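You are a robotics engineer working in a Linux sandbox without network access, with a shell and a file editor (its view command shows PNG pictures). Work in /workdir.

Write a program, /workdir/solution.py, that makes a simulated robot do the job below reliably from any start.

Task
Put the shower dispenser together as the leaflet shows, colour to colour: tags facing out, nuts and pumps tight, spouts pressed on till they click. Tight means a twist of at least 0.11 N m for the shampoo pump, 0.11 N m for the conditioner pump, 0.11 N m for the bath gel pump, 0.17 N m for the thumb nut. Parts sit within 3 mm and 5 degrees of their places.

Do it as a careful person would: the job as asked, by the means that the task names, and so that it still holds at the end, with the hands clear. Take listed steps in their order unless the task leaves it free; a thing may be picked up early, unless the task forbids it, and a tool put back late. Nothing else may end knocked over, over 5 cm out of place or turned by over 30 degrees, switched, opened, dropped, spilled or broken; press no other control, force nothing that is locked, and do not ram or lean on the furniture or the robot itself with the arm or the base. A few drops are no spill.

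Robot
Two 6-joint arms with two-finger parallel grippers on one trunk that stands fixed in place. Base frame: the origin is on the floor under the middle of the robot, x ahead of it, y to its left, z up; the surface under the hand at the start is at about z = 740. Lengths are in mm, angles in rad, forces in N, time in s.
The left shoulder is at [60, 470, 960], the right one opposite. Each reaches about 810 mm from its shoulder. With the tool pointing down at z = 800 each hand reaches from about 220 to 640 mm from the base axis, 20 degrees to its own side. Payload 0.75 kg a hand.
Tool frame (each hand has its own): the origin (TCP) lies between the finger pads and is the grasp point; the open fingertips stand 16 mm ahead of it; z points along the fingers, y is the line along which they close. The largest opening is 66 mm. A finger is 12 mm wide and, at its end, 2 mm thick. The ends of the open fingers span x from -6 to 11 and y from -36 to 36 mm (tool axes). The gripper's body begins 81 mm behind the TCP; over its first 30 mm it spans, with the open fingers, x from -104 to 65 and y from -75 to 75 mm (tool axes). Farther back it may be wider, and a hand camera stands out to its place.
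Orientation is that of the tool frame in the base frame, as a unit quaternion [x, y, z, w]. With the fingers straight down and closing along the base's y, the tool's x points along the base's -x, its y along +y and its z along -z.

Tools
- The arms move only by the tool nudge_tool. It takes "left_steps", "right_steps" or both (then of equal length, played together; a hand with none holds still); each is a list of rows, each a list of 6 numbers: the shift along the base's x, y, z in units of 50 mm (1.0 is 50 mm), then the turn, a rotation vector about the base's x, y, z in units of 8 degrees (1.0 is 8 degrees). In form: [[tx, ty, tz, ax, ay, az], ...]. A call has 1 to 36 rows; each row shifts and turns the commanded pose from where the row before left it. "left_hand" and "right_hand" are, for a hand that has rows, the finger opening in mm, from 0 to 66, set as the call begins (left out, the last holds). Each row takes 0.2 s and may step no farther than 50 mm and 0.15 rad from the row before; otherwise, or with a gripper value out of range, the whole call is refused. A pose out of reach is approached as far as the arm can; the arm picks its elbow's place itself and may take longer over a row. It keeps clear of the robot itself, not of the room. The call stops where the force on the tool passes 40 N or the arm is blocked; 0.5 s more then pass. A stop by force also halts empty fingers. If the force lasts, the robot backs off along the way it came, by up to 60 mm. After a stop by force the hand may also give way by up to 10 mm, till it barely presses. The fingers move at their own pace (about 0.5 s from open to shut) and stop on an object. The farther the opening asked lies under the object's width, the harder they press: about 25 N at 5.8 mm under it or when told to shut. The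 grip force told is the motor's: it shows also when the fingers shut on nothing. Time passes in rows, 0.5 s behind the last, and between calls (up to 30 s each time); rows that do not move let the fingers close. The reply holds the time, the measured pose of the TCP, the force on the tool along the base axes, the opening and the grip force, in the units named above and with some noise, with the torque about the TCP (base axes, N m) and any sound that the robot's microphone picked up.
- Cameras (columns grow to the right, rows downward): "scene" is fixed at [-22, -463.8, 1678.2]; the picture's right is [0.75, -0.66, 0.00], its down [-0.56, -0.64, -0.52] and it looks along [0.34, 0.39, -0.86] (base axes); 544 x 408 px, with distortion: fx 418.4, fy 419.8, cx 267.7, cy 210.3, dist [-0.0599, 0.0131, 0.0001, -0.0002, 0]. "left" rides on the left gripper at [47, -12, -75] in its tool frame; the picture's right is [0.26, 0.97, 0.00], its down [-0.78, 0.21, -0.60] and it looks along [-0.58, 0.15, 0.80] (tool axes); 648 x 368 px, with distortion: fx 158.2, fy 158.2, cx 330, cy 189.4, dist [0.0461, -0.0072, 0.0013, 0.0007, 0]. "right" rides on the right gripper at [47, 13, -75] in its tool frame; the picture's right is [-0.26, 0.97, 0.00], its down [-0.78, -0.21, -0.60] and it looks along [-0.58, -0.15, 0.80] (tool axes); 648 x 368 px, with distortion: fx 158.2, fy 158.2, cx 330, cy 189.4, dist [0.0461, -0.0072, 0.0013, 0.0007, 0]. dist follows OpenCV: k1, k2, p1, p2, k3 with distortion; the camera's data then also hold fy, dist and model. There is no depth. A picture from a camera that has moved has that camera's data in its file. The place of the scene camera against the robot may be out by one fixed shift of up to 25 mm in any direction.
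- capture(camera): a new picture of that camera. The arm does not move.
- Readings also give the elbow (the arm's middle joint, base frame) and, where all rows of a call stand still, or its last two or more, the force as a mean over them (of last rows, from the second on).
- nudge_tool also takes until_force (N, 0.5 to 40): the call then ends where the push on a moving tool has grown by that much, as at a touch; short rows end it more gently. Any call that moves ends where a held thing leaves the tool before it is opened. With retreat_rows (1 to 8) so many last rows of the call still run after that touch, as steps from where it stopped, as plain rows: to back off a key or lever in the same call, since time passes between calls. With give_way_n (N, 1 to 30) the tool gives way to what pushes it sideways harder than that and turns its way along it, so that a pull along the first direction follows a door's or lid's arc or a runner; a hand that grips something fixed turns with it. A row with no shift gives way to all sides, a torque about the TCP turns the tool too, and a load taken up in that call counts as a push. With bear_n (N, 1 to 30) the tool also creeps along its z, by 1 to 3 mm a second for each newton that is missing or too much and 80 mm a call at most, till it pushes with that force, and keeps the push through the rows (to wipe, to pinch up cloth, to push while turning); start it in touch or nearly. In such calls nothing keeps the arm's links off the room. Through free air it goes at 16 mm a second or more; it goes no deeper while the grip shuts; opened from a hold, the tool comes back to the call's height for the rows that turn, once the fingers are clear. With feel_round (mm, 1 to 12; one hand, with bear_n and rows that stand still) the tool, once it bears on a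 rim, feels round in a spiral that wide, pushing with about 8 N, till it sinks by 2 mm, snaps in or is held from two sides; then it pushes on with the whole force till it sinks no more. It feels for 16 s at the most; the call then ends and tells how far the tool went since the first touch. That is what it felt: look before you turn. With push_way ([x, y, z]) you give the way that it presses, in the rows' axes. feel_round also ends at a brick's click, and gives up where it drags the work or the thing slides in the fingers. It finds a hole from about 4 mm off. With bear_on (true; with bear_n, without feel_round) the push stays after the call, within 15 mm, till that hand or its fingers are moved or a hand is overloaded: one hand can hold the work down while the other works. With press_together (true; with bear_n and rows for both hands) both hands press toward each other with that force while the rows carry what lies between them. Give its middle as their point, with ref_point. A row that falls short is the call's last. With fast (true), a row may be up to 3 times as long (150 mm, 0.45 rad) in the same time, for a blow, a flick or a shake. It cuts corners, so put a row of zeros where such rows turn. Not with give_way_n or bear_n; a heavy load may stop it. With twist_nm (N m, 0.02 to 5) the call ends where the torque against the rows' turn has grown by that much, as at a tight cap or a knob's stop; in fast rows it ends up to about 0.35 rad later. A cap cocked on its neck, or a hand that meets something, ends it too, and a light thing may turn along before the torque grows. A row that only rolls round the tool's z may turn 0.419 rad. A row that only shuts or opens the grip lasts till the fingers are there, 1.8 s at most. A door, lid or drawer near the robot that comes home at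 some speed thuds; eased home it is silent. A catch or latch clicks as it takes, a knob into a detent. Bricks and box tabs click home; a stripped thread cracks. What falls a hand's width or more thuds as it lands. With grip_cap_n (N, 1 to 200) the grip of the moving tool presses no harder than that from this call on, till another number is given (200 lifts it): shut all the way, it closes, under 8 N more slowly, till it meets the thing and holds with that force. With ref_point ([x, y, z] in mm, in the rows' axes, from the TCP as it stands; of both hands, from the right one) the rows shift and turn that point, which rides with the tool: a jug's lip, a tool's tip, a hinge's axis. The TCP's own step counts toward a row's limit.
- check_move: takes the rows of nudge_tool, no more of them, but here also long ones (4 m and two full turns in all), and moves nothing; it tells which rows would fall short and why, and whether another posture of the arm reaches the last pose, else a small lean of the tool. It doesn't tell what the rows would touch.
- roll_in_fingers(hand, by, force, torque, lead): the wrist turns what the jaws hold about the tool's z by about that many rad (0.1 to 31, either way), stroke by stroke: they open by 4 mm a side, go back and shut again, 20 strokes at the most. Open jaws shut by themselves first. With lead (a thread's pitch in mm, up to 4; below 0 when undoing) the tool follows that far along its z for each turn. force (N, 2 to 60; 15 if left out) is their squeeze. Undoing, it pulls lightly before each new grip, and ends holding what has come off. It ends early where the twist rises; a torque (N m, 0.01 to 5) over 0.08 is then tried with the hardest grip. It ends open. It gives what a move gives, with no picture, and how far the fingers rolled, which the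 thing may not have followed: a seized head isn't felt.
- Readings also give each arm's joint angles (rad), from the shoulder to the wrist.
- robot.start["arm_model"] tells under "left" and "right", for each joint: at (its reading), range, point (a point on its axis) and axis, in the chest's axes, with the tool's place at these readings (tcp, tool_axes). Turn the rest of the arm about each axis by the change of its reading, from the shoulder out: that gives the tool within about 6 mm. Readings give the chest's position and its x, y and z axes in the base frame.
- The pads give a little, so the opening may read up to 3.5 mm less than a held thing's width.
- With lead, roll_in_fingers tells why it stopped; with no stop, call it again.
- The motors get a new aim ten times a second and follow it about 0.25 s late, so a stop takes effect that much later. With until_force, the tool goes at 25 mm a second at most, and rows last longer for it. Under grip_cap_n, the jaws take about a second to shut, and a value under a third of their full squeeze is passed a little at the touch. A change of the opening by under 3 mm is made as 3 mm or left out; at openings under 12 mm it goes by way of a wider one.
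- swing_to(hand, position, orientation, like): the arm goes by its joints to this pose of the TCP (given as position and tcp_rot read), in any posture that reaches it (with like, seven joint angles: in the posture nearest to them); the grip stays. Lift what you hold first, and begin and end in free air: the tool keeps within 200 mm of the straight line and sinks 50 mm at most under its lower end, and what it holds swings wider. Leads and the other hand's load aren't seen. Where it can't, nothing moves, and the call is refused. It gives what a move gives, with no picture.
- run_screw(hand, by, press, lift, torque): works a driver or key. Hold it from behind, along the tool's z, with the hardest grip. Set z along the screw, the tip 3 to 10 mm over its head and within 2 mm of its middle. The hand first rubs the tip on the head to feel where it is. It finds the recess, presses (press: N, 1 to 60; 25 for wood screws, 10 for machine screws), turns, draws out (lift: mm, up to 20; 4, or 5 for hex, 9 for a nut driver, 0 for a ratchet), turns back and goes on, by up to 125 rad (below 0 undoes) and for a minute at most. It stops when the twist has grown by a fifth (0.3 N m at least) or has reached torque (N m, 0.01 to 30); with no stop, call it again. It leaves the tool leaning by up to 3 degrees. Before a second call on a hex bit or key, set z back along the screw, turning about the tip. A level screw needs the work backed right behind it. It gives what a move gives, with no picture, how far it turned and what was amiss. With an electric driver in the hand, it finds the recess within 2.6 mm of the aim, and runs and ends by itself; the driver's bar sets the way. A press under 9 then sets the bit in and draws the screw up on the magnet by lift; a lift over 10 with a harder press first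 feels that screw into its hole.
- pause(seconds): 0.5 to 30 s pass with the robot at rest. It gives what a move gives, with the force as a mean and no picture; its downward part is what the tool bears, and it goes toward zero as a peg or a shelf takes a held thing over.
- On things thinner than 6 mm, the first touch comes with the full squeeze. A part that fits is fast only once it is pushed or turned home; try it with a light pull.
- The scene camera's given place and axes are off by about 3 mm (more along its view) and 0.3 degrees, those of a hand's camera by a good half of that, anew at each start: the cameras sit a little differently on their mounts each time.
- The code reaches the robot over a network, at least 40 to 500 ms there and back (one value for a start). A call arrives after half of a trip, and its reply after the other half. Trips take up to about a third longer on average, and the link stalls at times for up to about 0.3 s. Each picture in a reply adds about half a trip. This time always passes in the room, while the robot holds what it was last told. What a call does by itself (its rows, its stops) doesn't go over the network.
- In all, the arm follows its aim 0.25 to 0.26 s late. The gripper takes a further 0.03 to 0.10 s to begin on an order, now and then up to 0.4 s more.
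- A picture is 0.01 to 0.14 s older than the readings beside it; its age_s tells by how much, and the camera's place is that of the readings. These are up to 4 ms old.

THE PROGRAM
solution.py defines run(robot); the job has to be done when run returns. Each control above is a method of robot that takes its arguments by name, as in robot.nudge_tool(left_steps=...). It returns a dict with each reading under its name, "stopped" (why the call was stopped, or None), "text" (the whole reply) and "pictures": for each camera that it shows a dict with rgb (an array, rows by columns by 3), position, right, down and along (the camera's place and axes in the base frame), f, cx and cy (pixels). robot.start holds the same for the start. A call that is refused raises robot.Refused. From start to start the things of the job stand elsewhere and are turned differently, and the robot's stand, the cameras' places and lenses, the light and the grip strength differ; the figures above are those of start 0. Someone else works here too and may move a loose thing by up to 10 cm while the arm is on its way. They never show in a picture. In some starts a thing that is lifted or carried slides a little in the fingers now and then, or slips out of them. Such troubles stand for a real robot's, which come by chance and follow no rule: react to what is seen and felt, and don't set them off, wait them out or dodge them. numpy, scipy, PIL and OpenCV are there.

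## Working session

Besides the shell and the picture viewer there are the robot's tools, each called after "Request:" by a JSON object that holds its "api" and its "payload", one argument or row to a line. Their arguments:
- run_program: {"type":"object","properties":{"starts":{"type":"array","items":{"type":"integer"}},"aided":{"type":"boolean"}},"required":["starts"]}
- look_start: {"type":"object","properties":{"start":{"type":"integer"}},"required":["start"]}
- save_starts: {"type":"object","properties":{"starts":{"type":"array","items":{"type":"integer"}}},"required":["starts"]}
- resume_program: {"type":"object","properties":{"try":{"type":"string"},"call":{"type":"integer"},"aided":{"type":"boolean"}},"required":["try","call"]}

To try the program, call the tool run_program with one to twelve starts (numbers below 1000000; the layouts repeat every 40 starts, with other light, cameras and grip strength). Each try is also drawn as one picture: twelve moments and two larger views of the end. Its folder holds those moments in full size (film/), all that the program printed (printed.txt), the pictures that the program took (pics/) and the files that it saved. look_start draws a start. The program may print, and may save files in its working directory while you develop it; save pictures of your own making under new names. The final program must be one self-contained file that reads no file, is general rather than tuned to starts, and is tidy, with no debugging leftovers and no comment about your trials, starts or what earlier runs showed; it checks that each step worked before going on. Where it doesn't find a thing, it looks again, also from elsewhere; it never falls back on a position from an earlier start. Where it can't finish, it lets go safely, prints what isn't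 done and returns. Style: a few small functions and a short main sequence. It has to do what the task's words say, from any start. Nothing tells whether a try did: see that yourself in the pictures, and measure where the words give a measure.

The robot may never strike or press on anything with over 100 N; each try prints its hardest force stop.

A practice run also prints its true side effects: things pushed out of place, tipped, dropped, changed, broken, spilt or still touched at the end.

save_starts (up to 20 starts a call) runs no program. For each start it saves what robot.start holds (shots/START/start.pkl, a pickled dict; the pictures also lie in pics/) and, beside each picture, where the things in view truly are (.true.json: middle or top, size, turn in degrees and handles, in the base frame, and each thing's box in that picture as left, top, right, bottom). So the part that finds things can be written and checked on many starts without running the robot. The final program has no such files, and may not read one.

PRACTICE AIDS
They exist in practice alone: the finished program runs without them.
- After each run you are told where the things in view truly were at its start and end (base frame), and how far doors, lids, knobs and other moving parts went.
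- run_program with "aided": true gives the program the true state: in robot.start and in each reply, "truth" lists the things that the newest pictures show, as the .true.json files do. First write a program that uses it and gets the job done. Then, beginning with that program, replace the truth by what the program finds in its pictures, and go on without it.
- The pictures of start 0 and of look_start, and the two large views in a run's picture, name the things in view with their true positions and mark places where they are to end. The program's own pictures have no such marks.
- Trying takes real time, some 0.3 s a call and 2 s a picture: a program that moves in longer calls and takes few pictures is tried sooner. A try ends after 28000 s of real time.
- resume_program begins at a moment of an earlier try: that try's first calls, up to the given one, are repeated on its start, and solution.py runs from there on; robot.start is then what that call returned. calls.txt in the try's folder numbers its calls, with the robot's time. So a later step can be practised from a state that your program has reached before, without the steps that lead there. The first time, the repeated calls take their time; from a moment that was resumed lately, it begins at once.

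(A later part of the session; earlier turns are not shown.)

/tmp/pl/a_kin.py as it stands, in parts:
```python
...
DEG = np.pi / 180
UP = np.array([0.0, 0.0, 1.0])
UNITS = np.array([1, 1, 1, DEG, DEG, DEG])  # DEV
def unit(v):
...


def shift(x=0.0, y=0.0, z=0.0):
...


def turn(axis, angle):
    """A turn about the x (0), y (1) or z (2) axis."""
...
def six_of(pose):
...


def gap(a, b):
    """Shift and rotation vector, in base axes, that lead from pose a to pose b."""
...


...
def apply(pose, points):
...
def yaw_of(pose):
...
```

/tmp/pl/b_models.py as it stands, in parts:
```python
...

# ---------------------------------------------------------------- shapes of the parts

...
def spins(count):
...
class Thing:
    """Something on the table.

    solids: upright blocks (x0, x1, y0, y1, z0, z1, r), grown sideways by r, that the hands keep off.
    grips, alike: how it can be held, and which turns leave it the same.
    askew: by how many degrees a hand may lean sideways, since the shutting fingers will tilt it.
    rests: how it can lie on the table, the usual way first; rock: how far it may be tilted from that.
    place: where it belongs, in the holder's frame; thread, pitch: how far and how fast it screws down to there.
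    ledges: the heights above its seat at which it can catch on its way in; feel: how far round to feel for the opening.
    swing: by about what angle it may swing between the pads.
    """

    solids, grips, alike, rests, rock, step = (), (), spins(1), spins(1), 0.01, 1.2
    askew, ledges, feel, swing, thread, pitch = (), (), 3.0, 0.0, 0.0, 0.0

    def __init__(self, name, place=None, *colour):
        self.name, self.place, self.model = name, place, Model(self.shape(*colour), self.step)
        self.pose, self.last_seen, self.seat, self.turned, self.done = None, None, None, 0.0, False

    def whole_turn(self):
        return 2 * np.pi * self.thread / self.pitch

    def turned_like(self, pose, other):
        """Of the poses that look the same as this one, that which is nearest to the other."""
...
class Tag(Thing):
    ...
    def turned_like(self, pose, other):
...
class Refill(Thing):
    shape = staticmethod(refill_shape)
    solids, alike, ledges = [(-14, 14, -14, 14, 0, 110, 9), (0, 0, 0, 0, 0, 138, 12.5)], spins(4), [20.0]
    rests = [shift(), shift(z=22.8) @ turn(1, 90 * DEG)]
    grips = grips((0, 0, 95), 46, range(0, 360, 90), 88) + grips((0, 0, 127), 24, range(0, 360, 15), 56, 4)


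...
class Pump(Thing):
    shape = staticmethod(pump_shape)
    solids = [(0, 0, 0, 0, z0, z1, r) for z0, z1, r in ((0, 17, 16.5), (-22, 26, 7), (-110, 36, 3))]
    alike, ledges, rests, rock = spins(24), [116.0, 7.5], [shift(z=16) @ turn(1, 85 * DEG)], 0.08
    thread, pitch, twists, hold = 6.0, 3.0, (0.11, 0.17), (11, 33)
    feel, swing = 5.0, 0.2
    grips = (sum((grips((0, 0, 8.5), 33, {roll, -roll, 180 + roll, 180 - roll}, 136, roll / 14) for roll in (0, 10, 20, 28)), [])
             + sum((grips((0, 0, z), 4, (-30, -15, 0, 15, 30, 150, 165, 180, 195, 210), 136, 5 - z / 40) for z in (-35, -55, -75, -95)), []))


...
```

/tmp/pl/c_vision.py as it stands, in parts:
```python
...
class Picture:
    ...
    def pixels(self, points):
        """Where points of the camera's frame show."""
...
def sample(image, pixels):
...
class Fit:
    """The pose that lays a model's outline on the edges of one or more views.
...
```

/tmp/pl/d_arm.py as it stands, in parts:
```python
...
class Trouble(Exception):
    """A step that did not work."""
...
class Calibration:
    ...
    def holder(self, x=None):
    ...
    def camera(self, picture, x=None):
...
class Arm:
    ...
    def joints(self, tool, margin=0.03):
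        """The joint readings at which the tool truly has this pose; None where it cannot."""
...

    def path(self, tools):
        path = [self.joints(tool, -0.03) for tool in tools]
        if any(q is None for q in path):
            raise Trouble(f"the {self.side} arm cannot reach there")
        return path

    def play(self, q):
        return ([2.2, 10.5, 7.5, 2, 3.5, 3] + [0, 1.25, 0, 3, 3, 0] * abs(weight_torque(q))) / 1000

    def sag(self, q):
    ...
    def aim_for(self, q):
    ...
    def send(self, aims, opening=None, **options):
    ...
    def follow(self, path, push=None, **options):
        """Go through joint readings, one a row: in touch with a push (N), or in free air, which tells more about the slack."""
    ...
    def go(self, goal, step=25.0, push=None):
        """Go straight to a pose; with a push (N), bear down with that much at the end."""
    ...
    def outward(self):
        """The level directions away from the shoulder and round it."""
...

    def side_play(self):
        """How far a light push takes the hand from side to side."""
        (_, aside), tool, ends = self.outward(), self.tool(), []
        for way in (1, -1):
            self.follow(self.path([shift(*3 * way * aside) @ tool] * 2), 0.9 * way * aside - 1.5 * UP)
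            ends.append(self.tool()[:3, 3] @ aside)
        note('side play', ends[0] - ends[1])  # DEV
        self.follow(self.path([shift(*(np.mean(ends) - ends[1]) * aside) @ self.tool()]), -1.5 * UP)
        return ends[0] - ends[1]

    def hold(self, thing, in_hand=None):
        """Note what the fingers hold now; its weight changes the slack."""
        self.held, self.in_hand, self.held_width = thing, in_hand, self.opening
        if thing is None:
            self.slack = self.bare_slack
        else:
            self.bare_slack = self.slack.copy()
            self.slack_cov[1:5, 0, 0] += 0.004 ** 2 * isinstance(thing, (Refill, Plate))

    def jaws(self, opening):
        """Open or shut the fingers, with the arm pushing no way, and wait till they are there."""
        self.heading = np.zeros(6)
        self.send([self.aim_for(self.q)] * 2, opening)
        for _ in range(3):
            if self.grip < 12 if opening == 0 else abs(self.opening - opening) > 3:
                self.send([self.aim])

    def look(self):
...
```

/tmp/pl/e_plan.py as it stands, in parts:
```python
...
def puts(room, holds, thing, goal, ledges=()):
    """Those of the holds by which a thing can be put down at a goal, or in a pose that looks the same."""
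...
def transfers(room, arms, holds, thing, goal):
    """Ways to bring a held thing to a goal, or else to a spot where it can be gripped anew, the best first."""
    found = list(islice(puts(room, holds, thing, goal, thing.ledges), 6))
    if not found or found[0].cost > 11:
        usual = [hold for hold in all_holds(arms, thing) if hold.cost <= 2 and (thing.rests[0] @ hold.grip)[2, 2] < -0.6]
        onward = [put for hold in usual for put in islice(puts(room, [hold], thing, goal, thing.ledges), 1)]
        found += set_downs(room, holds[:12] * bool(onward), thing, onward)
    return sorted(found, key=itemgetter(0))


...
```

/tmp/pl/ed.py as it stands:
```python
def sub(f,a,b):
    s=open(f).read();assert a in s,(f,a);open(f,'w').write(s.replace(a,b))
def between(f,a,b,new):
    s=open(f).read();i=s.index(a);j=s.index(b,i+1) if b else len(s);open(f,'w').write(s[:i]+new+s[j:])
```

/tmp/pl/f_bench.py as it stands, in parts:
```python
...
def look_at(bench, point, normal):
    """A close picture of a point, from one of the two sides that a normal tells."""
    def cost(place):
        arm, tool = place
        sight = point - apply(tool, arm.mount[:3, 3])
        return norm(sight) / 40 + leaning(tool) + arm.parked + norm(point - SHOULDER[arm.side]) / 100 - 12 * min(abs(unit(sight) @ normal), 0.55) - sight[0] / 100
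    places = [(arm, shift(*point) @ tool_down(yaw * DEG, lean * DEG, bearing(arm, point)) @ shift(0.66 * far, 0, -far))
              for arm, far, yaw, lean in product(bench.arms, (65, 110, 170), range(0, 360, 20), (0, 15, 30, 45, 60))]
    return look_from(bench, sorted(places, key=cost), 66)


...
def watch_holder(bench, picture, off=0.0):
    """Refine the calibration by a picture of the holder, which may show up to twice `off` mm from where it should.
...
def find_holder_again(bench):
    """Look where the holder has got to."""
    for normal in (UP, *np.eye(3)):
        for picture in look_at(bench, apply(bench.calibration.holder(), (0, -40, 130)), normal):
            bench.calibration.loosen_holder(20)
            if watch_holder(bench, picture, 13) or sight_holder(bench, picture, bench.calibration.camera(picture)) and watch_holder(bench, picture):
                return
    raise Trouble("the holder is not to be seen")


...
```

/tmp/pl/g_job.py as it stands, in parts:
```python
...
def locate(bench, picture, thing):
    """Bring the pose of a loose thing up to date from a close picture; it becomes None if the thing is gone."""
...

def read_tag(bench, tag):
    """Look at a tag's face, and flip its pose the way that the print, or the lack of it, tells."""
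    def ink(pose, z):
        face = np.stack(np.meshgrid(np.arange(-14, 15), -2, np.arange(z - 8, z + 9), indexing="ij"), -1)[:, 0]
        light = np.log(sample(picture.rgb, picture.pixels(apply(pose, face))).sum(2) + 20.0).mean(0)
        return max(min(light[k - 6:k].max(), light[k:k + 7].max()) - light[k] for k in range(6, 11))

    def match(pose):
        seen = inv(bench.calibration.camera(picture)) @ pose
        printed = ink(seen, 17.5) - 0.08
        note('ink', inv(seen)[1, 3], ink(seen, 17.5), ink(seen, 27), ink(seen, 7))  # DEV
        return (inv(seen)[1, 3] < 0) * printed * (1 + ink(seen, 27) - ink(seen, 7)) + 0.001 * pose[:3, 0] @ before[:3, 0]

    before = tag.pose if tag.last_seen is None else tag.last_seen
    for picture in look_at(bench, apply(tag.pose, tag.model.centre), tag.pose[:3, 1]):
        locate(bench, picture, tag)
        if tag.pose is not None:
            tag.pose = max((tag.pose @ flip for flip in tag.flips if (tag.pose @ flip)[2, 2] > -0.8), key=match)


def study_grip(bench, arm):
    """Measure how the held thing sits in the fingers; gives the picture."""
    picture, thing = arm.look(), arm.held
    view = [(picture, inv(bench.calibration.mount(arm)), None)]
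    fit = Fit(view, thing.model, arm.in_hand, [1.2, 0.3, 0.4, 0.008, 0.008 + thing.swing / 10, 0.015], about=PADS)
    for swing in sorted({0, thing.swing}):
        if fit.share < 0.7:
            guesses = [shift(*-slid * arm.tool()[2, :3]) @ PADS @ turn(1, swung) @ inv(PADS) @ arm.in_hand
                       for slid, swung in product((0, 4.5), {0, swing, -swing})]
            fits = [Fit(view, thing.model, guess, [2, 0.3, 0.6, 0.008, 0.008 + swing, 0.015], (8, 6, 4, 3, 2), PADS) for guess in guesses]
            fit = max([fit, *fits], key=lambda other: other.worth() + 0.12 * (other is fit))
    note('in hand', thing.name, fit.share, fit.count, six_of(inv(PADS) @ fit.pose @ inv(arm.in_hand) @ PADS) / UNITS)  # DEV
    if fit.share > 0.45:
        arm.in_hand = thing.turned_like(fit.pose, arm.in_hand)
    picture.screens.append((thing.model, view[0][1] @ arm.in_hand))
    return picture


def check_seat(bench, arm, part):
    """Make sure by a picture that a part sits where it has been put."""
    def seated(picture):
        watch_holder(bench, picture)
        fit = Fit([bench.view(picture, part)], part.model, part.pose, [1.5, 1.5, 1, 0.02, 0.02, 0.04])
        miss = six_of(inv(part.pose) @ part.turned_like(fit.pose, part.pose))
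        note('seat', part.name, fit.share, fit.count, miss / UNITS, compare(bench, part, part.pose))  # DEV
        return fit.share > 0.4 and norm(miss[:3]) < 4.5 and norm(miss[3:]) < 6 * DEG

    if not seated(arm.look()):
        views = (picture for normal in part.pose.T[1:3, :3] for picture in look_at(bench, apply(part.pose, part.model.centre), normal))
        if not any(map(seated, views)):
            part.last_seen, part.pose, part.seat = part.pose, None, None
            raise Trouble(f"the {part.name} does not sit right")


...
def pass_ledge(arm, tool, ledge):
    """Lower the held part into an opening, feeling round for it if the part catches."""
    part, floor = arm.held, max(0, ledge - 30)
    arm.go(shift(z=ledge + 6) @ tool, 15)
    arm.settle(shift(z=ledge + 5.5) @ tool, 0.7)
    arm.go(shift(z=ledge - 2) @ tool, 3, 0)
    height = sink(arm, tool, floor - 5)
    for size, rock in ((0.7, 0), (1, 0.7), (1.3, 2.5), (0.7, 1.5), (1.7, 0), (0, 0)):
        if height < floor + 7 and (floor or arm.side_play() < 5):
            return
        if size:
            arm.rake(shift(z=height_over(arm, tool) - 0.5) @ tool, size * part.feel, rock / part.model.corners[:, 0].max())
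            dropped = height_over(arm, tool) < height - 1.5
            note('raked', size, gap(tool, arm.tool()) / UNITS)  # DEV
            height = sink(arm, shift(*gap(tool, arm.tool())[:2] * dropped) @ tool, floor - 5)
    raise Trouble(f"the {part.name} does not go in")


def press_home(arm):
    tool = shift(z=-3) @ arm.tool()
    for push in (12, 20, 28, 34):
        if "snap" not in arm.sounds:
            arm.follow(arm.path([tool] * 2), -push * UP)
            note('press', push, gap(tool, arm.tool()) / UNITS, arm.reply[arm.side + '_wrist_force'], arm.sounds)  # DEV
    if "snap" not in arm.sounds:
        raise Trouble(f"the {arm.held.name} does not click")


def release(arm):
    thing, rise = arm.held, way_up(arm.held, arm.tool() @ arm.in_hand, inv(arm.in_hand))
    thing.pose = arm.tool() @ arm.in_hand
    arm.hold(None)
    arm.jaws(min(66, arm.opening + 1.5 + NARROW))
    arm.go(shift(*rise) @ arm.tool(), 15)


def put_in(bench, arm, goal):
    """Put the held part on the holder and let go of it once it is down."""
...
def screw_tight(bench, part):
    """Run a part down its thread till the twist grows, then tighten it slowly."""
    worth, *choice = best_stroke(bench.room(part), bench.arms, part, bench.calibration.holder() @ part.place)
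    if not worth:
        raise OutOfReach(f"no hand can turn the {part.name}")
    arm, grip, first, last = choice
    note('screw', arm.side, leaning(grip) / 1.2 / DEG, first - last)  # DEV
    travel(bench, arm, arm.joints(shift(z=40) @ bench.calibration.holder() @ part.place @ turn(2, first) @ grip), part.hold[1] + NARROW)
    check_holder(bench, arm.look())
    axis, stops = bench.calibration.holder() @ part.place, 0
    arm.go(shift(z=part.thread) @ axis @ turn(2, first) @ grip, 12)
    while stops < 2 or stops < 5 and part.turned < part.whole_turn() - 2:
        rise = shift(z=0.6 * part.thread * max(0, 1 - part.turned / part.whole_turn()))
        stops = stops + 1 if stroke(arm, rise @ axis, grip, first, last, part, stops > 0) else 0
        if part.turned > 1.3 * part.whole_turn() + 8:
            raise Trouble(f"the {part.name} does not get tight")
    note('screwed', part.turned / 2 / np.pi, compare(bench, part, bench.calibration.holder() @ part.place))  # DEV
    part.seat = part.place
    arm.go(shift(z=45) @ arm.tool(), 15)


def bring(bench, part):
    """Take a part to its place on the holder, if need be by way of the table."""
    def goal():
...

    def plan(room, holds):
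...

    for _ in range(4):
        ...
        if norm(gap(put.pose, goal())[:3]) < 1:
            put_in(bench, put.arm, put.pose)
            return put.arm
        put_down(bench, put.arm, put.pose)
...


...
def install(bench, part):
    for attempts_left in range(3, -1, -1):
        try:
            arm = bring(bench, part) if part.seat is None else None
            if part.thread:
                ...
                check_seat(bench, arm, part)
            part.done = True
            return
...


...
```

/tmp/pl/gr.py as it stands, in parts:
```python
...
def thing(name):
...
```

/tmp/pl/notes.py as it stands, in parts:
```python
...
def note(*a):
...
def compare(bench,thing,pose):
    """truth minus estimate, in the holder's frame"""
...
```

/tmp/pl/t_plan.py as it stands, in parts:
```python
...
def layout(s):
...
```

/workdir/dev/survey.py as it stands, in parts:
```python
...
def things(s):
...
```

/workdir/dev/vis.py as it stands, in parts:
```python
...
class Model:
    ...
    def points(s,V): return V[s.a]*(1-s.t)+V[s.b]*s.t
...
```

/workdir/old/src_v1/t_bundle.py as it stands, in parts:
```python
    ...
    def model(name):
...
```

View /workdir/view/a.png

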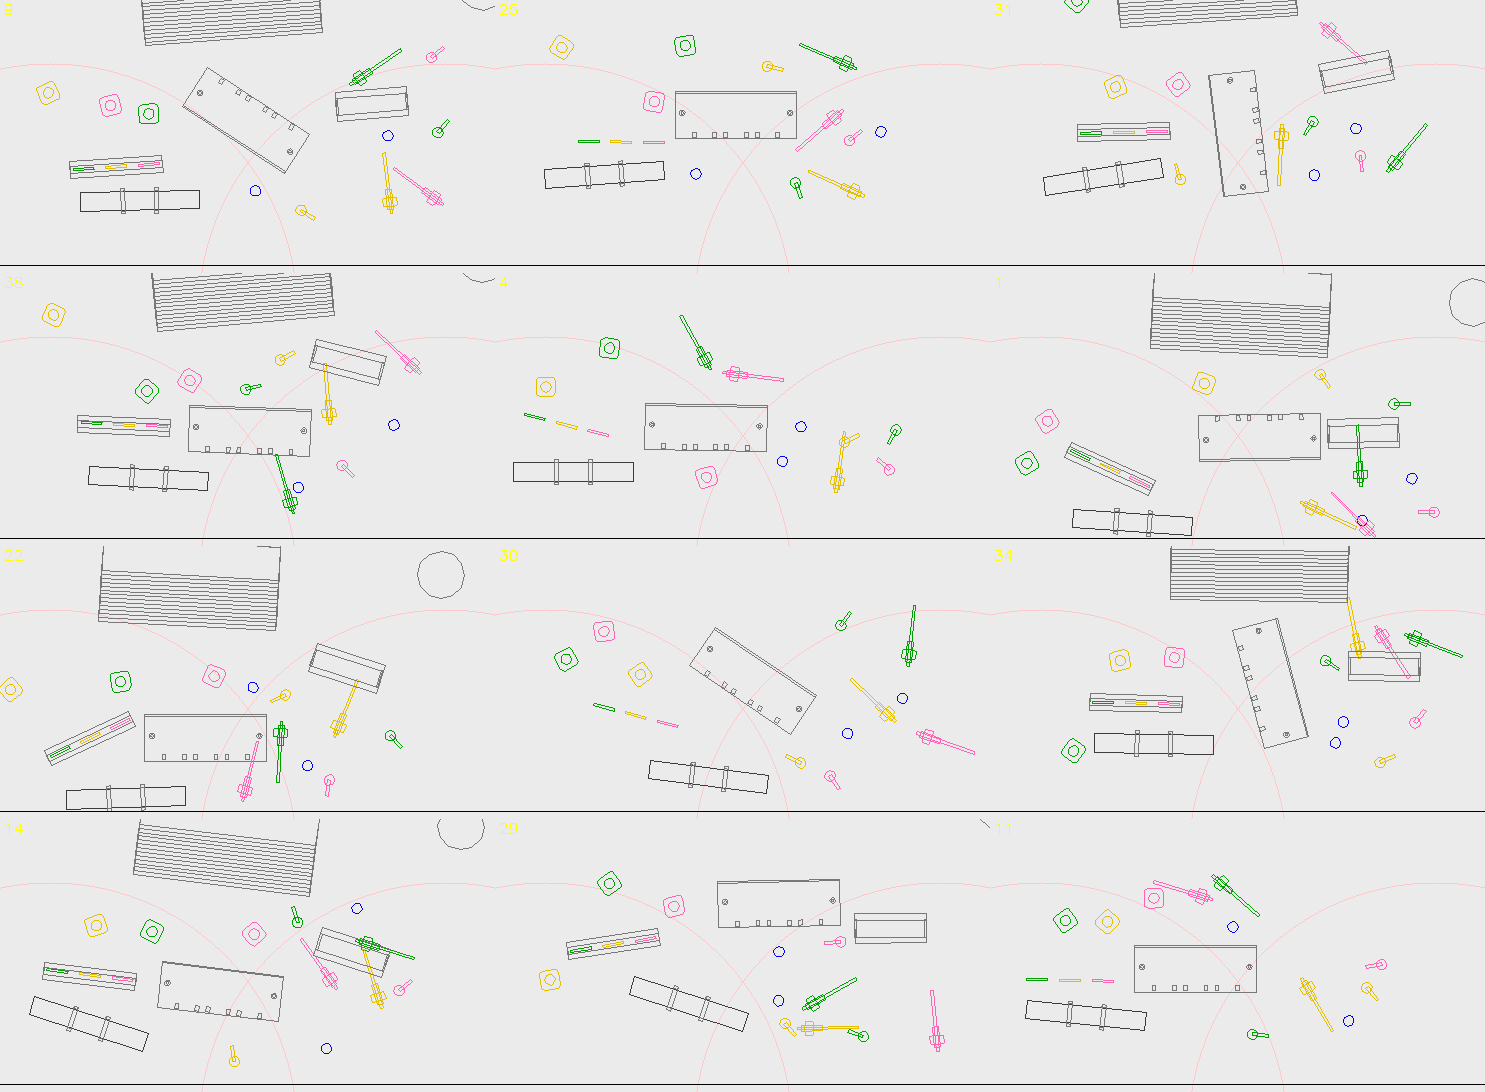

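```bash
cd /workdir/src; export OMP_NUM_THREADS=1 OPENBLAS_NUM_THREADS=1; python3 - <<'F'
from ed import *
between('d_arm.py','    def path(self','    def play(self','''    def path(self, tools):
        """Joint readings for some poses; the arm waits out those that it cannot reach."""
        path = [self.q]
        for tool in tools:
            q = self.joints(tool, -0.03)
            path.append(path[-1] if q is None else q)
        return path[1:]

''')
between('d_arm.py','    def side_play(self','    def hold(self','''    def side_play(self):
        """How far the hand follows an order to go 12 mm from side to side."""
        (_, aside), tool, ends = self.outward(), self.tool(), []
        for way in (6, -6):
            self.follow(self.path([shift(*way * aside) @ tool] * 2), -1.5 * UP)
            ends.append(self.tool()[:3, 3] @ aside)
        note('side play', ends[0] - ends[1])  # DEV
        self.follow(self.path([shift(*(np.mean(ends) - ends[1]) * aside) @ self.tool()]), -1.5 * UP)
        return ends[0] - ends[1]

''')
sub('g_job.py','''        if height < floor + 7 and (floor or arm.side_play() < 5):
            return
''','''        if height < -4:
            break
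        if height < floor + 7 and (floor or isinstance(part, Spout) or arm.side_play() < 5):
            return
''')
between('g_job.py','def press_home','def release','''def press_home(bench, arm, goal):
    """Turn a spout to the front and press till it clicks; from then on it must not be twisted, or its pump comes loose."""
    for _ in range(2):
        study_grip(bench, arm)
        pose = arm.tool() @ arm.in_hand
        note('yaw', yaw_of(inv(pose) @ goal) / DEG)  # DEV
        if abs(yaw_of(inv(pose) @ goal)) < 1.5 * DEG:
            break
        arm.go(pose @ turn(2, yaw_of(inv(pose) @ goal)) @ inv(arm.in_hand), 5, 1.5)
    tool, arm.sounds = shift(z=-2) @ arm.tool(), ""
    for push in (9, 13, 17, 22, 28):
        if "snap" not in arm.sounds:
            arm.follow(arm.path([tool] * 2), -push * UP)
            note('press', push, gap(tool, arm.tool()) / UNITS, arm.reply[arm.side + '_wrist_force'], arm.sounds)  # DEV
    arm.relax()
    if "snap" not in arm.sounds:
        raise Trouble(f"the {arm.held.name} does not click")


''')
sub('g_job.py','''    tool, arm.sounds = shift(z=-2) @ arm.tool(), ""
''','''    tool = shift(z=-2) @ arm.tool()
''')
sub('g_job.py','        press_home(arm)','        press_home(bench, arm, bench.calibration.holder() @ seat)')
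between('d_arm.py','    def jaws(self','        for _ in range(3):\n            if self.grip','''    def relax(self, opening=None):
        """Stop pushing any way."""
        self.heading = np.zeros(6)
        self.send([self.aim_for(self.q)] * 2, opening)

    def jaws(self, opening):
        """Open or shut the fingers, and wait till they are there."""
        self.relax(opening)
''')
sub('g_job.py','''    note('in hand', thing''','''    if isinstance(thing, Spout):
        fit = max((Fit(view, thing.model, fit.pose @ turn(2, yaw), [0.3, 0.3, 0.2, 0.004, 0.004, 0.1]) for yaw in (0, 0.16, -0.16)), key=Fit.worth)
    note('in hand', thing''')
between('g_job.py','def read_tag','def study_grip','''def ink(picture, pose, low, high):
    """How dark the darkest line is between two heights on the front of a tag at a pose in the camera's frame."""
    face = np.stack(np.meshgrid(np.arange(-14, 15), -2, np.arange(low - 7, high + 8), indexing="ij"), -1)[:, 0]
    light = np.log(sample(picture.rgb, picture.pixels(apply(pose, face))).sum(2) + 20.0).mean(0)
    return max(min(light[k - 7:k].max(), light[k:k + 8].max()) - light[k] for k in range(7, len(light) - 7))


def read_tag(bench, tag):
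    """Find out which face of a tag bears the print, looking first at the likelier one, and flip its pose to suit."""
    front = np.array([-1, 0, 0]) if tag.last_seen is None else -tag.pose[:3, 1]
    tag.pose = max((tag.pose @ spin for spin in spins(2)), key=lambda pose: -pose[:3, 1] @ (front + 2 * UP))
    for side in (-1, 1):
        for picture in look_at(bench, apply(tag.pose, tag.model.centre), side * tag.pose[:3, 1]):
            locate(bench, picture, tag)
            if tag.pose is None:
                return
            frame, lying = inv(bench.calibration.camera(picture)), abs(tag.pose[2, 1]) > 0.7
            facing = [tag.pose @ flip for flip in tag.flips if inv(frame @ tag.pose @ flip)[1, 3] < 0]
            pose = max(facing, key=lambda pose: pose[2, 2] * (not lying) + ink(picture, frame @ pose, 25, 29) - ink(picture, frame @ pose, 5, 9))
            note('ink', side, ink(picture, frame @ pose, 14, 22))  # DEV
            printed = ink(picture, frame @ pose, 14, 22) > 0.08
            if printed or lying:
                tag.pose = pose if printed else pose @ turn(2, np.pi)
                return


''')
sub('f_bench.py','from one of the two sides that a normal tells','from the side that a normal tells')
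sub('f_bench.py','12 * min(abs(unit(sight) @ normal), 0.55) - sight[0] / 100','12 * min(-unit(sight) @ normal, 0.65) - sight[0] / 200')
sub('f_bench.py','for normal in (UP, *np.eye(3)):','for normal in (UP, *-np.eye(3)[:2], np.eye(3)[1]):')
between('g_job.py','def check_seat','# ------','''def check_seat(bench, part):
    """Make sure by a picture that a part sits where it has been put."""
    def seated(picture):
        watch_holder(bench, picture)
        view = bench.view(picture, part)
        fit = Fit([view], part.model, part.pose, [1.5, 1.5, 1 + part.thread / 2, 0.02, 0.02, 0.04])
        miss = six_of(inv(part.pose) @ part.turned_like(fit.pose, part.pose))
        note('seat', part.name, fit.share, fit.count, miss / UNITS, compare(bench, part, part.pose))  # DEV
        return fit.share > 0.4 and norm(miss[:3]) < 4.5 + part.thread / 2 and norm(miss[3:]) < 6 * DEG

    if not any(seated(arm.look()) for arm in bench.arms if not arm.parked):
        normals = -bench.holder.pose[:3, 1], UP, bench.holder.pose[:3, 1]
        if not any(seated(picture) for normal in normals for picture in look_at(bench, apply(part.pose, part.model.points[0]), normal)):
            part.last_seen, part.pose, part.seat = part.pose, None, None
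            raise Trouble(f"the {part.name} does not sit right")


''')
between('g_job.py','''            arm = bring(bench, part) if''','            part.done = True','''            if part.seat is None:
                bring(bench, part)
            if not isinstance(part, Spout):
                check_seat(bench, part)
            if part.thread:
                screw_tight(bench, part)
''')
sub('g_job.py','''            put_in(bench, put.arm, put.pose)
            return put.arm''','''            return put_in(bench, put.arm, put.pose)''')
sub('g_job.py','range(3, -1, -1)','range(5, -1, -1)')
sub('g_job.py','''    raise Trouble(f"the {part.name} does not go in")''','''    if not (isinstance(part, Pump) and height < ledge + 7 < 20):
        raise Trouble(f"the {part.name} does not go in")''')
sub('b_models.py','[116.0, 7.5]','[116.0, 9.0]')
sub('g_job.py','''        rise = shift(z=0.6 * part.thread * max(0, 1 - part.turned / part.whole_turn()))
''','''        rise = shift(z=0.6 * part.thread * max(0, 1 - part.turned / part.whole_turn()))
        part.seat = rise @ part.place
''')
sub('b_models.py','    askew, ledges, feel, swing, thread, pitch = (), (), 3.0, 0.0, 0.0, 0.0','    askew, firm, ledges, feel, swing, thread, pitch = (), 0, (), 3.0, 0.0, 0.0, 0.0')
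sub('b_models.py','    swing: by','    firm: a grip on less than this width will only do for moving it about the table.\n    swing: by')
sub('b_models.py','    feel, swing = 5.0, 0.2','    firm, feel, swing = 33, 5.0, 0.2')
sub('b_models.py','    rests = [shift(), shift(z=22.8) @ turn(1, 90 * DEG)]','    firm, rests = 46, [shift(), shift(z=22.8) @ turn(1, 90 * DEG)]')
sub('e_plan.py','list(islice(puts(room, holds, thing, goal, thing.ledges), 6))','list(islice(puts(room, [hold for hold in holds if hold.width > thing.firm - 6], thing, goal, thing.ledges), 6))')
F
python3 -c "import g_job"; ls ../view/found_*; python3 - <<'F'
from t_plan import *
print([s for s in range(40) if layout(s)[2][-3].pose is None])
print(sorted(int(t['yaw']) for s in range(40) for t in survey.things(s) if t['name']=='shampoo tag'))
F
grep -il "holder" ../old/*.py ../dev/*.py | head -30; ls ../runs | tr '\n' ' '
```

```text
../view/found_1.pkl
../view/found_14.pkl
../view/found_18.pkl
../view/found_20.pkl
../view/found_22.pkl
../view/found_23.pkl
../view/found_26.pkl
../view/found_29.pkl
../view/found_31.pkl
../view/found_34.pkl
../view/found_38.pkl
../view/found_5.pkl
../view/found_9.pkl
[2, 3, 4, 6, 7, 10, 11, 12, 13, 15, 16, 17, 19, 21, 25, 27, 28, 30, 32, 33, 35, 36, 37, 39]
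[-120, -114, -112, -109, -105, -105, -104, -100, -99, -98, -98, -97, -96, -95, -95, -93, -93, -93, -92, -91, -91, -91, -91, -91, -90, -90, -90, -89, -89, -89, -88, -88, -86, -86, -82, -81, -81, -78, -78, -65]
../dev/cal1.py
../dev/g_h.py
../dev/g_holder.py
../dev/g_holder2.py
../dev/g_holder3.py
../dev/hm.py
../dev/layout.py
../dev/parts.py
../dev/survey.py
002_start1 004_start0 005_start3 006_start44 006_start50 006_start71 007_start50 008_start43 008_start50 009_start50 010_start3 011_start3 012_start3 013_start3 014_start3 015_start3 016_start3 017_start3 018_start3 019_start3 020_start3 021_start3 022_start3 023_start3 024_start3 025_start3 026_start3 027_start3 028_start3 029_start3 030_start1 030_start14 030_start18 030_start20 030_start22 030_start23 030_start26 030_start29 030_start31 030_start34 030_start38 030_start9 031_start22 032_start5 033_start3 034_start3 035_start3 036_start40 036_start42 036_start46 036_start48 036_start84 036_start90 037_start42 038_start42 039_start12 039_start16 039_start42 039_start43 039_start46 039_start48 039_start84 039_start90 grep: ../old/*.py: No such file or directory
```

```bash
cd /workdir; ls; wc -l src/*.py; cat src/cfg.json; cat src/g_job.py
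```

```text
dev
old
pics
runs
shots
solution.py
src
start0
view
   139 src/a_kin.py
   266 src/b_models.py
     8 src/build.py
   302 src/c_vision.py
   267 src/d_arm.py
    53 src/data.py
     6 src/dev_wrapper.py
   306 src/e_plan.py
     4 src/ed.py
    13 src/exp.py
   224 src/f_bench.py
  1832 src/final.py
   389 src/g_job.py
    28 src/gr.py
    23 src/gr2.py
    23 src/hook1.py
    10 src/ins.py
    63 src/notes.py
     8 src/raw.py
    27 src/replay.py
    15 src/show.py
    39 src/sm.py
    16 src/t_edge.py
    24 src/t_k.py
     7 src/t_k2.py
    14 src/t_lm.py
    51 src/t_plan.py
    18 src/t_scan.py
    41 src/t_shape.py
     8 src/t_tag.py
    14 src/t_top.py
    13 src/top.py
    19 src/tr.py
  4270 total
{}
from f_bench import *  # DEV
from notes import compare, checkpoint  # DEV

# ---------------------------------------------------------------- close looks


def around(pose, reach):
    x, y = pose[:2, 3]
    return x - reach, x + reach, y - reach, y + reach


def locate(bench, picture, thing):
    """Bring the pose of a loose thing up to date from a close picture; it becomes None if the thing is gone."""
    view, old = bench.view(picture, thing), thing.pose
    fits = [fit_on_table([view], thing, old, 5)]
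    if fits[0].share < 0.75:
        found = Finder([picture], [inv(view[1])], around(old, 24)).scan(thing, shift(*-old[:2, 3], -TABLE) @ old, 3)
        fits += [fit_on_table([view], thing, pose, 5) for _, pose in found]
    fit = max(fits, key=Fit.worth)
    note('locate', thing.name, fit.share, fit.count, gap(old, fit.pose) / UNITS, compare(bench, thing, fit.pose))  # DEV
    thing.last_seen, thing.pose = old, thing.turned_like(fit.pose, old) if fit.share > 0.5 else None
    if thing.pose is None:
        find_things(bench, [picture], [thing], around(old, 130))


def search(bench, thing):
    """Look for a thing round where it was last seen, then all over the table, then from lower down."""
    def look_round(spot, reach):
        arm = min(bench.arms, key=lambda arm: norm(spot[:3, 3] - SHOULDER[arm.side]))
        way, pictures = bearing(arm, spot[:, 3]), []
        for aside in (0, 0.8, -0.8):
            if thing.pose is None:
                eye = np.r_[spot[:2, 3], TABLE] + apply(turn(2, way + aside), (-60, 0, 175))
                pictures += look_from(bench, stances(arm, eye, way + aside))
                find_things(bench, pictures, [thing] * (len(pictures) > 1), around(spot, reach))
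    if thing.last_seen is not None:
        look_round(thing.last_seen, 170)
    if thing.pose is None:
        take_stock(bench)
    for x, y in product((300, 550), (-400, -150, 150, 400)):
        look_round(on_table(x, y, 0), 170)
    if thing.pose is None:
        raise Trouble(f"the {thing.name} is not to be seen")


def ink(picture, pose, low, high):
    """How dark the darkest line is between two heights on the front of a tag at a pose in the camera's frame."""
    face = np.stack(np.meshgrid(np.arange(-14, 15), -2, np.arange(low - 7, high + 8), indexing="ij"), -1)[:, 0]
    light = np.log(sample(picture.rgb, picture.pixels(apply(pose, face))).sum(2) + 20.0).mean(0)
    return max(min(light[k - 7:k].max(), light[k:k + 8].max()) - light[k] for k in range(7, len(light) - 7))


def read_tag(bench, tag):
    """Find out which face of a tag bears the print, looking first at the likelier one, and flip its pose to suit."""
    front = np.array([-1, 0, 0]) if tag.last_seen is None else -tag.pose[:3, 1]
    tag.pose = max((tag.pose @ spin for spin in spins(2)), key=lambda pose: -pose[:3, 1] @ (front + 2 * UP))
    for side in (-1, 1):
        for picture in look_at(bench, apply(tag.pose, tag.model.centre), side * tag.pose[:3, 1]):
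            locate(bench, picture, tag)
            if tag.pose is None:
                return
            frame, lying = inv(bench.calibration.camera(picture)), abs(tag.pose[2, 1]) > 0.7
            facing = [tag.pose @ flip for flip in tag.flips if inv(frame @ tag.pose @ flip)[1, 3] < 0]
            pose = max(facing, key=lambda pose: pose[2, 2] * (not lying) + ink(picture, frame @ pose, 25, 29) - ink(picture, frame @ pose, 5, 9))
            note('ink', side, ink(picture, frame @ pose, 14, 22))  # DEV
            printed = ink(picture, frame @ pose, 14, 22) > 0.08
            if printed or lying:
                tag.pose = pose if printed else pose @ turn(2, np.pi)
                return


def study_grip(bench, arm):
    """Measure how the held thing sits in the fingers; gives the picture."""
    picture, thing = arm.look(), arm.held
    view = [(picture, inv(bench.calibration.mount(arm)), None)]
    fit = Fit(view, thing.model, arm.in_hand, [1.2, 0.3, 0.4, 0.008, 0.008 + thing.swing / 10, 0.015], about=PADS)
    for swing in sorted({0, thing.swing}):
        if fit.share < 0.7:
            guesses = [shift(*-slid * arm.tool()[2, :3]) @ PADS @ turn(1, swung) @ inv(PADS) @ arm.in_hand
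                       for slid, swung in product((0, 4.5), {0, swing, -swing})]
            fits = [Fit(view, thing.model, guess, [2, 0.3, 0.6, 0.008, 0.008 + swing, 0.015], (8, 6, 4, 3, 2), PADS) for guess in guesses]
            fit = max([fit, *fits], key=lambda other: other.worth() + 0.12 * (other is fit))
    if isinstance(thing, Spout):
        fit = max((Fit(view, thing.model, fit.pose @ turn(2, yaw), [0.3, 0.3, 0.2, 0.004, 0.004, 0.1]) for yaw in (0, 0.16, -0.16)), key=Fit.worth)
    note('in hand', thing.name, fit.share, fit.count, six_of(inv(PADS) @ fit.pose @ inv(arm.in_hand) @ PADS) / UNITS)  # DEV
    if fit.share > 0.45:
        arm.in_hand = thing.turned_like(fit.pose, arm.in_hand)
    picture.screens.append((thing.model, view[0][1] @ arm.in_hand))
    return picture


def check_seat(bench, part):
    """Make sure by a picture that a part sits where it has been put."""
    def seated(picture):
        watch_holder(bench, picture)
        view = bench.view(picture, part)
        fit = Fit([view], part.model, part.pose, [1.5, 1.5, 1 + part.thread / 2, 0.02, 0.02, 0.04])
        miss = six_of(inv(part.pose) @ part.turned_like(fit.pose, part.pose))
        note('seat', part.name, fit.share, fit.count, miss / UNITS, compare(bench, part, part.pose))  # DEV
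        return fit.share > 0.4 and norm(miss[:3]) < 4.5 + part.thread / 2 and norm(miss[3:]) < 6 * DEG

    if not any(seated(arm.look()) for arm in bench.arms if not arm.parked):
        normals = -bench.holder.pose[:3, 1], UP, bench.holder.pose[:3, 1]
        if not any(seated(picture) for normal in normals for picture in look_at(bench, apply(part.pose, part.model.points[0]), normal)):
            part.last_seen, part.pose, part.seat = part.pose, None, None
            raise Trouble(f"the {part.name} does not sit right")


# ---------------------------------------------------------------- handling


def above(hold):
    return hold.arm.joints(shift(*hold.way) @ hold.pose @ hold.grip)


def choose(bench, thing, plan):
    """The first of the ways to move a thing, as plan(room, holds) gives them, for which the arm finds its routes."""
    room = bench.room(thing)
    holds = [Hold(0, arm, inv(arm.in_hand), arm.opening + 1.5) for arm in bench.arms if arm.held is thing]
    for put in plan(room, holds or list(takes(room, all_holds(bench.arms, thing), thing, thing.pose))):
        arm, start = put.arm, put.arm.q if holds else above(put.then)
        if route(room, arm, start, above(put), put.width, thing, inv(put.grip)):
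            if holds or route(bench.room(), arm, arm.q, start, min(66, put.width + WIDE)):
                note('chose', thing.name, arm.side, put.cost, put.width, put.pose[:3, 3], leaning(put.pose @ put.grip) / 1.2 / DEG)  # DEV
                return put
    raise OutOfReach(f"no hand can move the {thing.name}")


def approach(bench, thing, plan):
    """Bring a hand over a thing till a close picture shows it there; gives how to take it and where to put it."""
    for _ in range(5):
        if thing.pose is None:
            search(bench, thing)
        if isinstance(thing, Tag):
            read_tag(bench, thing)
        if thing.pose is None:
            continue
        put = choose(bench, thing, plan)
        travel(bench, put.arm, above(put.then), min(66, put.width + WIDE))
        locate(bench, put.arm.look(), thing)
        for hold in takes(bench.room(thing), [put.then], thing, thing.pose) if thing.pose is not None else ():
            if norm(gap(hold.pose @ hold.grip, put.then.pose @ put.grip) * [1, 1, 1, 50, 50, 50]) < 12:
                return hold, put
    raise Trouble(f"the {thing.name} does not stay where it is seen")


def grasp(hold):
    arm, tool = hold.arm, hold.pose @ hold.grip
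    arm.go(shift(*hold.way * 0.7) @ tool)
    arm.go(shift(*unit(hold.way) * 3) @ tool, 15)
    arm.settle(tool, 1.0)
    arm.jaws(0)
    note('grasp', hold.width, arm.opening, arm.grip, six_of(inv(tool) @ arm.tool()) / UNITS)  # DEV
    if not max(0.8, hold.width - 4.5) < arm.opening < hold.width + 3:
        raise Trouble("the fingers did not shut as they should")


def pick_up(bench, thing, hold):
    arm = hold.arm
    grasp(hold)
    x, _, z = (inv(arm.tool()) @ hold.pose @ hold.grip)[:3, 3]
    arm.hold(thing, shift(x, 0, z) @ inv(hold.grip))
    thing.pose = None
    arm.go(shift(*hold.way) @ hold.pose @ hold.grip, 12)
    study_grip(bench, arm)


def height_over(arm, tool):
    return (arm.tool() @ PADS - tool @ PADS)[2, 3]


def sink(arm, tool, floor):
    """Lower the held part step by step, till it is down to a height over a pose or sinks no more; gives its height."""
    before, height = np.inf, height_over(arm, tool)
    while floor < height < before - 1:
        arm.go(shift(z=height - 3) @ tool, 3, 2)
        before, height = height, height_over(arm, tool)
    note('sink', gap(tool, arm.tool()) / UNITS)  # DEV
    return height


def pass_ledge(arm, tool, ledge):
    """Lower the held part into an opening, feeling round for it if the part catches."""
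    part, floor = arm.held, max(0, ledge - 30)
    arm.go(shift(z=ledge + 6) @ tool, 15)
    arm.settle(shift(z=ledge + 5.5) @ tool, 0.7)
    arm.go(shift(z=ledge - 2) @ tool, 3, 0)
    height = sink(arm, tool, floor - 5)
    for size, rock in ((0.7, 0), (1, 0.7), (1.3, 2.5), (0.7, 1.5), (1.7, 0), (0, 0)):
        if height < -4:
            break
        if height < floor + 7 and (floor or isinstance(part, Spout) or arm.side_play() < 5):
            return
        if size:
            arm.rake(shift(z=height_over(arm, tool) - 0.5) @ tool, size * part.feel, rock / part.model.corners[:, 0].max())
            dropped = height_over(arm, tool) < height - 1.5
            note('raked', size, gap(tool, arm.tool()) / UNITS)  # DEV
            height = sink(arm, shift(*gap(tool, arm.tool())[:2] * dropped) @ tool, floor - 5)
    if not (isinstance(part, Pump) and height < ledge + 7 < 20):
        raise Trouble(f"the {part.name} does not go in")


def press_home(bench, arm, goal):
    """Turn a spout to the front and press till it clicks; from then on it must not be twisted, or its pump comes loose."""
    for _ in range(2):
        study_grip(bench, arm)
        pose = arm.tool() @ arm.in_hand
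        note('yaw', yaw_of(inv(pose) @ goal) / DEG)  # DEV
        if abs(yaw_of(inv(pose) @ goal)) < 1.5 * DEG:
            break
        arm.go(pose @ turn(2, yaw_of(inv(pose) @ goal)) @ inv(arm.in_hand), 5, 1.5)
    tool = shift(z=-2) @ arm.tool()
    for push in (9, 13, 17, 22, 28):
        if "snap" not in arm.sounds:
            arm.follow(arm.path([tool] * 2), -push * UP)
            note('press', push, gap(tool, arm.tool()) / UNITS, arm.reply[arm.side + '_wrist_force'], arm.sounds)  # DEV
    arm.relax()
    if "snap" not in arm.sounds:
        raise Trouble(f"the {arm.held.name} does not click")


def release(arm):
    thing, rise = arm.held, way_up(arm.held, arm.tool() @ arm.in_hand, inv(arm.in_hand))
    thing.pose = arm.tool() @ arm.in_hand
    arm.hold(None)
    arm.jaws(min(66, arm.opening + 1.5 + NARROW))
    arm.go(shift(*rise) @ arm.tool(), 15)


def put_in(bench, arm, goal):
    """Put the held part on the holder and let go of it once it is down."""
    part, seat = arm.held, inv(bench.calibration.holder()) @ goal
    travel(bench, arm, arm.joints(shift(*way_up(part, goal, inv(arm.in_hand), part.ledges)) @ goal @ inv(arm.in_hand)))
    check_holder(bench, study_grip(bench, arm))
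    note('hover', compare(bench, part, arm.tool() @ arm.in_hand))  # DEV
    tool, arm.sounds = bench.calibration.holder() @ seat @ inv(arm.in_hand), ""
    for ledge in part.ledges:
        pass_ledge(arm, tool, ledge)
    if isinstance(part, Spout):
        press_home(bench, arm, bench.calibration.holder() @ seat)
    part.seat, part.turned = seat, 0.0
    release(arm)
    note('placed', compare(bench, part, bench.calibration.holder() @ seat))  # DEV


def put_down(bench, arm, spot):
    """Set the held thing down on the table."""
    tool = shift(z=-SET_DOWN) @ spot @ inv(arm.in_hand)
    travel(bench, arm, arm.joints(shift(*way_up(arm.held, spot, inv(arm.in_hand))) @ tool))
    arm.go(shift(z=7) @ tool, 15)
    arm.go(shift(z=-2) @ tool, 3, 2)
    note('set down', gap(tool, arm.tool()) / UNITS)  # DEV
    release(arm)


def stroke(arm, axis, grip, first, last, part, slowly):
    """Grip a part anew and turn it, fast while it is far from the thread's end; tells whether the twist stopped it."""
    arm.swing(axis, grip, arm.angle_round(axis, grip, first, last), first, 0.4)
    arm.settle(axis @ turn(2, first) @ grip, 1.8)
    arm.jaws(0)
    if abs(arm.opening + 1 - part.hold[1]) > 3.5:
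        raise Trouble(f"the {part.name} is not between the fingers")
    span, step = (0.9, 0.04) if slowly else (first - last, 0.4) if part.turned + first - last < part.whole_turn() - 1.2 else (5, 0.14)
    try:
        arm.swing(shift(z=-1.5) @ axis, grip, first, max(last, first - span), step, twist_nm=part.twists[slowly])
    except Stopped:
        if "torque" not in arm.reply["stopped"]:
            raise
    turned, tight = first - arm.angle_round(axis, grip, first, last), bool(arm.reply["stopped"])
    note('stroke', turned, tight, arm.opening, gap(axis @ turn(2, first - turned) @ grip, arm.tool())[:5] / UNITS[:5], arm.reply[arm.side + '_moment'], arm.sounds)  # DEV
    part.turned += max(turned, 0.1)
    arm.jaws(part.hold[1] + NARROW)
    return tight


def screw_tight(bench, part):
    """Run a part down its thread till the twist grows, then tighten it slowly."""
    worth, *choice = best_stroke(bench.room(part), bench.arms, part, bench.calibration.holder() @ part.place)
    if not worth:
        raise OutOfReach(f"no hand can turn the {part.name}")
    arm, grip, first, last = choice
    note('screw', arm.side, leaning(grip) / 1.2 / DEG, first - last)  # DEV
    travel(bench, arm, arm.joints(shift(z=40) @ bench.calibration.holder() @ part.place @ turn(2, first) @ grip), part.hold[1] + NARROW)
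    check_holder(bench, arm.look())
    axis, stops = bench.calibration.holder() @ part.place, 0
    arm.go(shift(z=part.thread) @ axis @ turn(2, first) @ grip, 12)
    while stops < 2 or stops < 5 and part.turned < part.whole_turn() - 2:
        rise = shift(z=0.6 * part.thread * max(0, 1 - part.turned / part.whole_turn()))
        part.seat = rise @ part.place
        stops = stops + 1 if stroke(arm, rise @ axis, grip, first, last, part, stops > 0) else 0
        if part.turned > 1.3 * part.whole_turn() + 8:
            raise Trouble(f"the {part.name} does not get tight")
    note('screwed', part.turned / 2 / np.pi, compare(bench, part, bench.calibration.holder() @ part.place))  # DEV
    part.seat = part.place
    arm.go(shift(z=45) @ arm.tool(), 15)


def bring(bench, part):
    """Take a part to its place on the holder, if need be by way of the table."""
    def goal():
        return bench.calibration.holder() @ part.place @ shift(z=part.thread)

    def plan(room, holds):
        return transfers(room, bench.arms, holds, part, goal())

    for _ in range(4):
        if any(arm.held is part for arm in bench.arms):
            put = choose(bench, part, plan)
        else:
            hold, put = approach(bench, part, plan)
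            pick_up(bench, part, hold)
        if norm(gap(put.pose, goal())[:3]) < 1:
            return put_in(bench, put.arm, put.pose)
        put_down(bench, put.arm, put.pose)
    raise Trouble(f"the {part.name} cannot be brought to its place")


def back_off(bench):
    """After a trouble: note what has left the fingers, and take the working hand up."""
    for arm in bench.arms:
        if not arm.parked:
            if arm.held is not None and ("left the tool" in str(arm.reply["stopped"]) or arm.opening < max(0.8, arm.held_width - 8)):
                arm.held.last_seen = arm.tool() @ arm.in_hand
                arm.hold(None)
            if arm.held is None:
                arm.jaws(min(66, arm.opening + NARROW))
            rise = 45 if arm.held is None else max(arm.held.ledges) + 25
            top = min(arm.tool()[2, 3], TABLE + 150) + rise
            path = [arm.joints(shift(z=z) @ arm.tool()) for z in np.arange(0, max(1, top - arm.tool()[2, 3]), 8)]
            arm.follow([arm.q] + [q for q in path if q is not None])


def install(bench, part):
    for attempts_left in range(5, -1, -1):
        try:
            if part.seat is None:
                bring(bench, part)
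            if not isinstance(part, Spout):
                check_seat(bench, part)
            if part.thread:
                screw_tight(bench, part)
            part.done = True
            return
        except Trouble as trouble:
            note('TROUBLE', trouble)  # DEV
            back_off(bench)
            if not attempts_left:
                raise
            if isinstance(trouble, Moved):
                find_holder_again(bench)


def next_part(bench, step):
    """Of a step's parts that are left, one that lies free and belongs farthest from the hand on its side."""
    def urgency(part):
        if part.pose is None:
            return 0
        covered = bench.room(part).distance(load_points(part, shift(z=12) @ part.pose)).min() == 0
        shoulder = SHOULDER["left" if part.pose[1, 3] > 0 else "right"]
        return norm((bench.holder.pose @ part.place)[:3, 3] - shoulder) - 200 * covered
    return max((part for part in step if not part.done), key=urgency, default=None)


def assemble(bench):
    for step in bench.steps:
        while part := next_part(bench, step):
            checkpoint(bench, part)  # DEV
            install(bench, part)


def let_go(bench, arm):
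    """Set down what a hand still holds, and take the hand away."""
    if arm.held is not None:
        put_down(bench, arm, choose(bench, arm.held, lambda room, holds: set_downs(room, holds, arm.held)).pose)
    park(bench, arm)


def run(robot):
    bench = Bench(robot)
    try:
        get_bearings(bench)
        assemble(bench)
    except Trouble as trouble:
        print(f"Stopped: {trouble}. Not done:", ", ".join(part.name for step in bench.steps for part in step if not part.done))
    for arm in bench.arms:
        try:
            let_go(bench, arm)
        except Trouble as trouble:
            print(f"The {arm.side} hand is not clear: {trouble}.")
```

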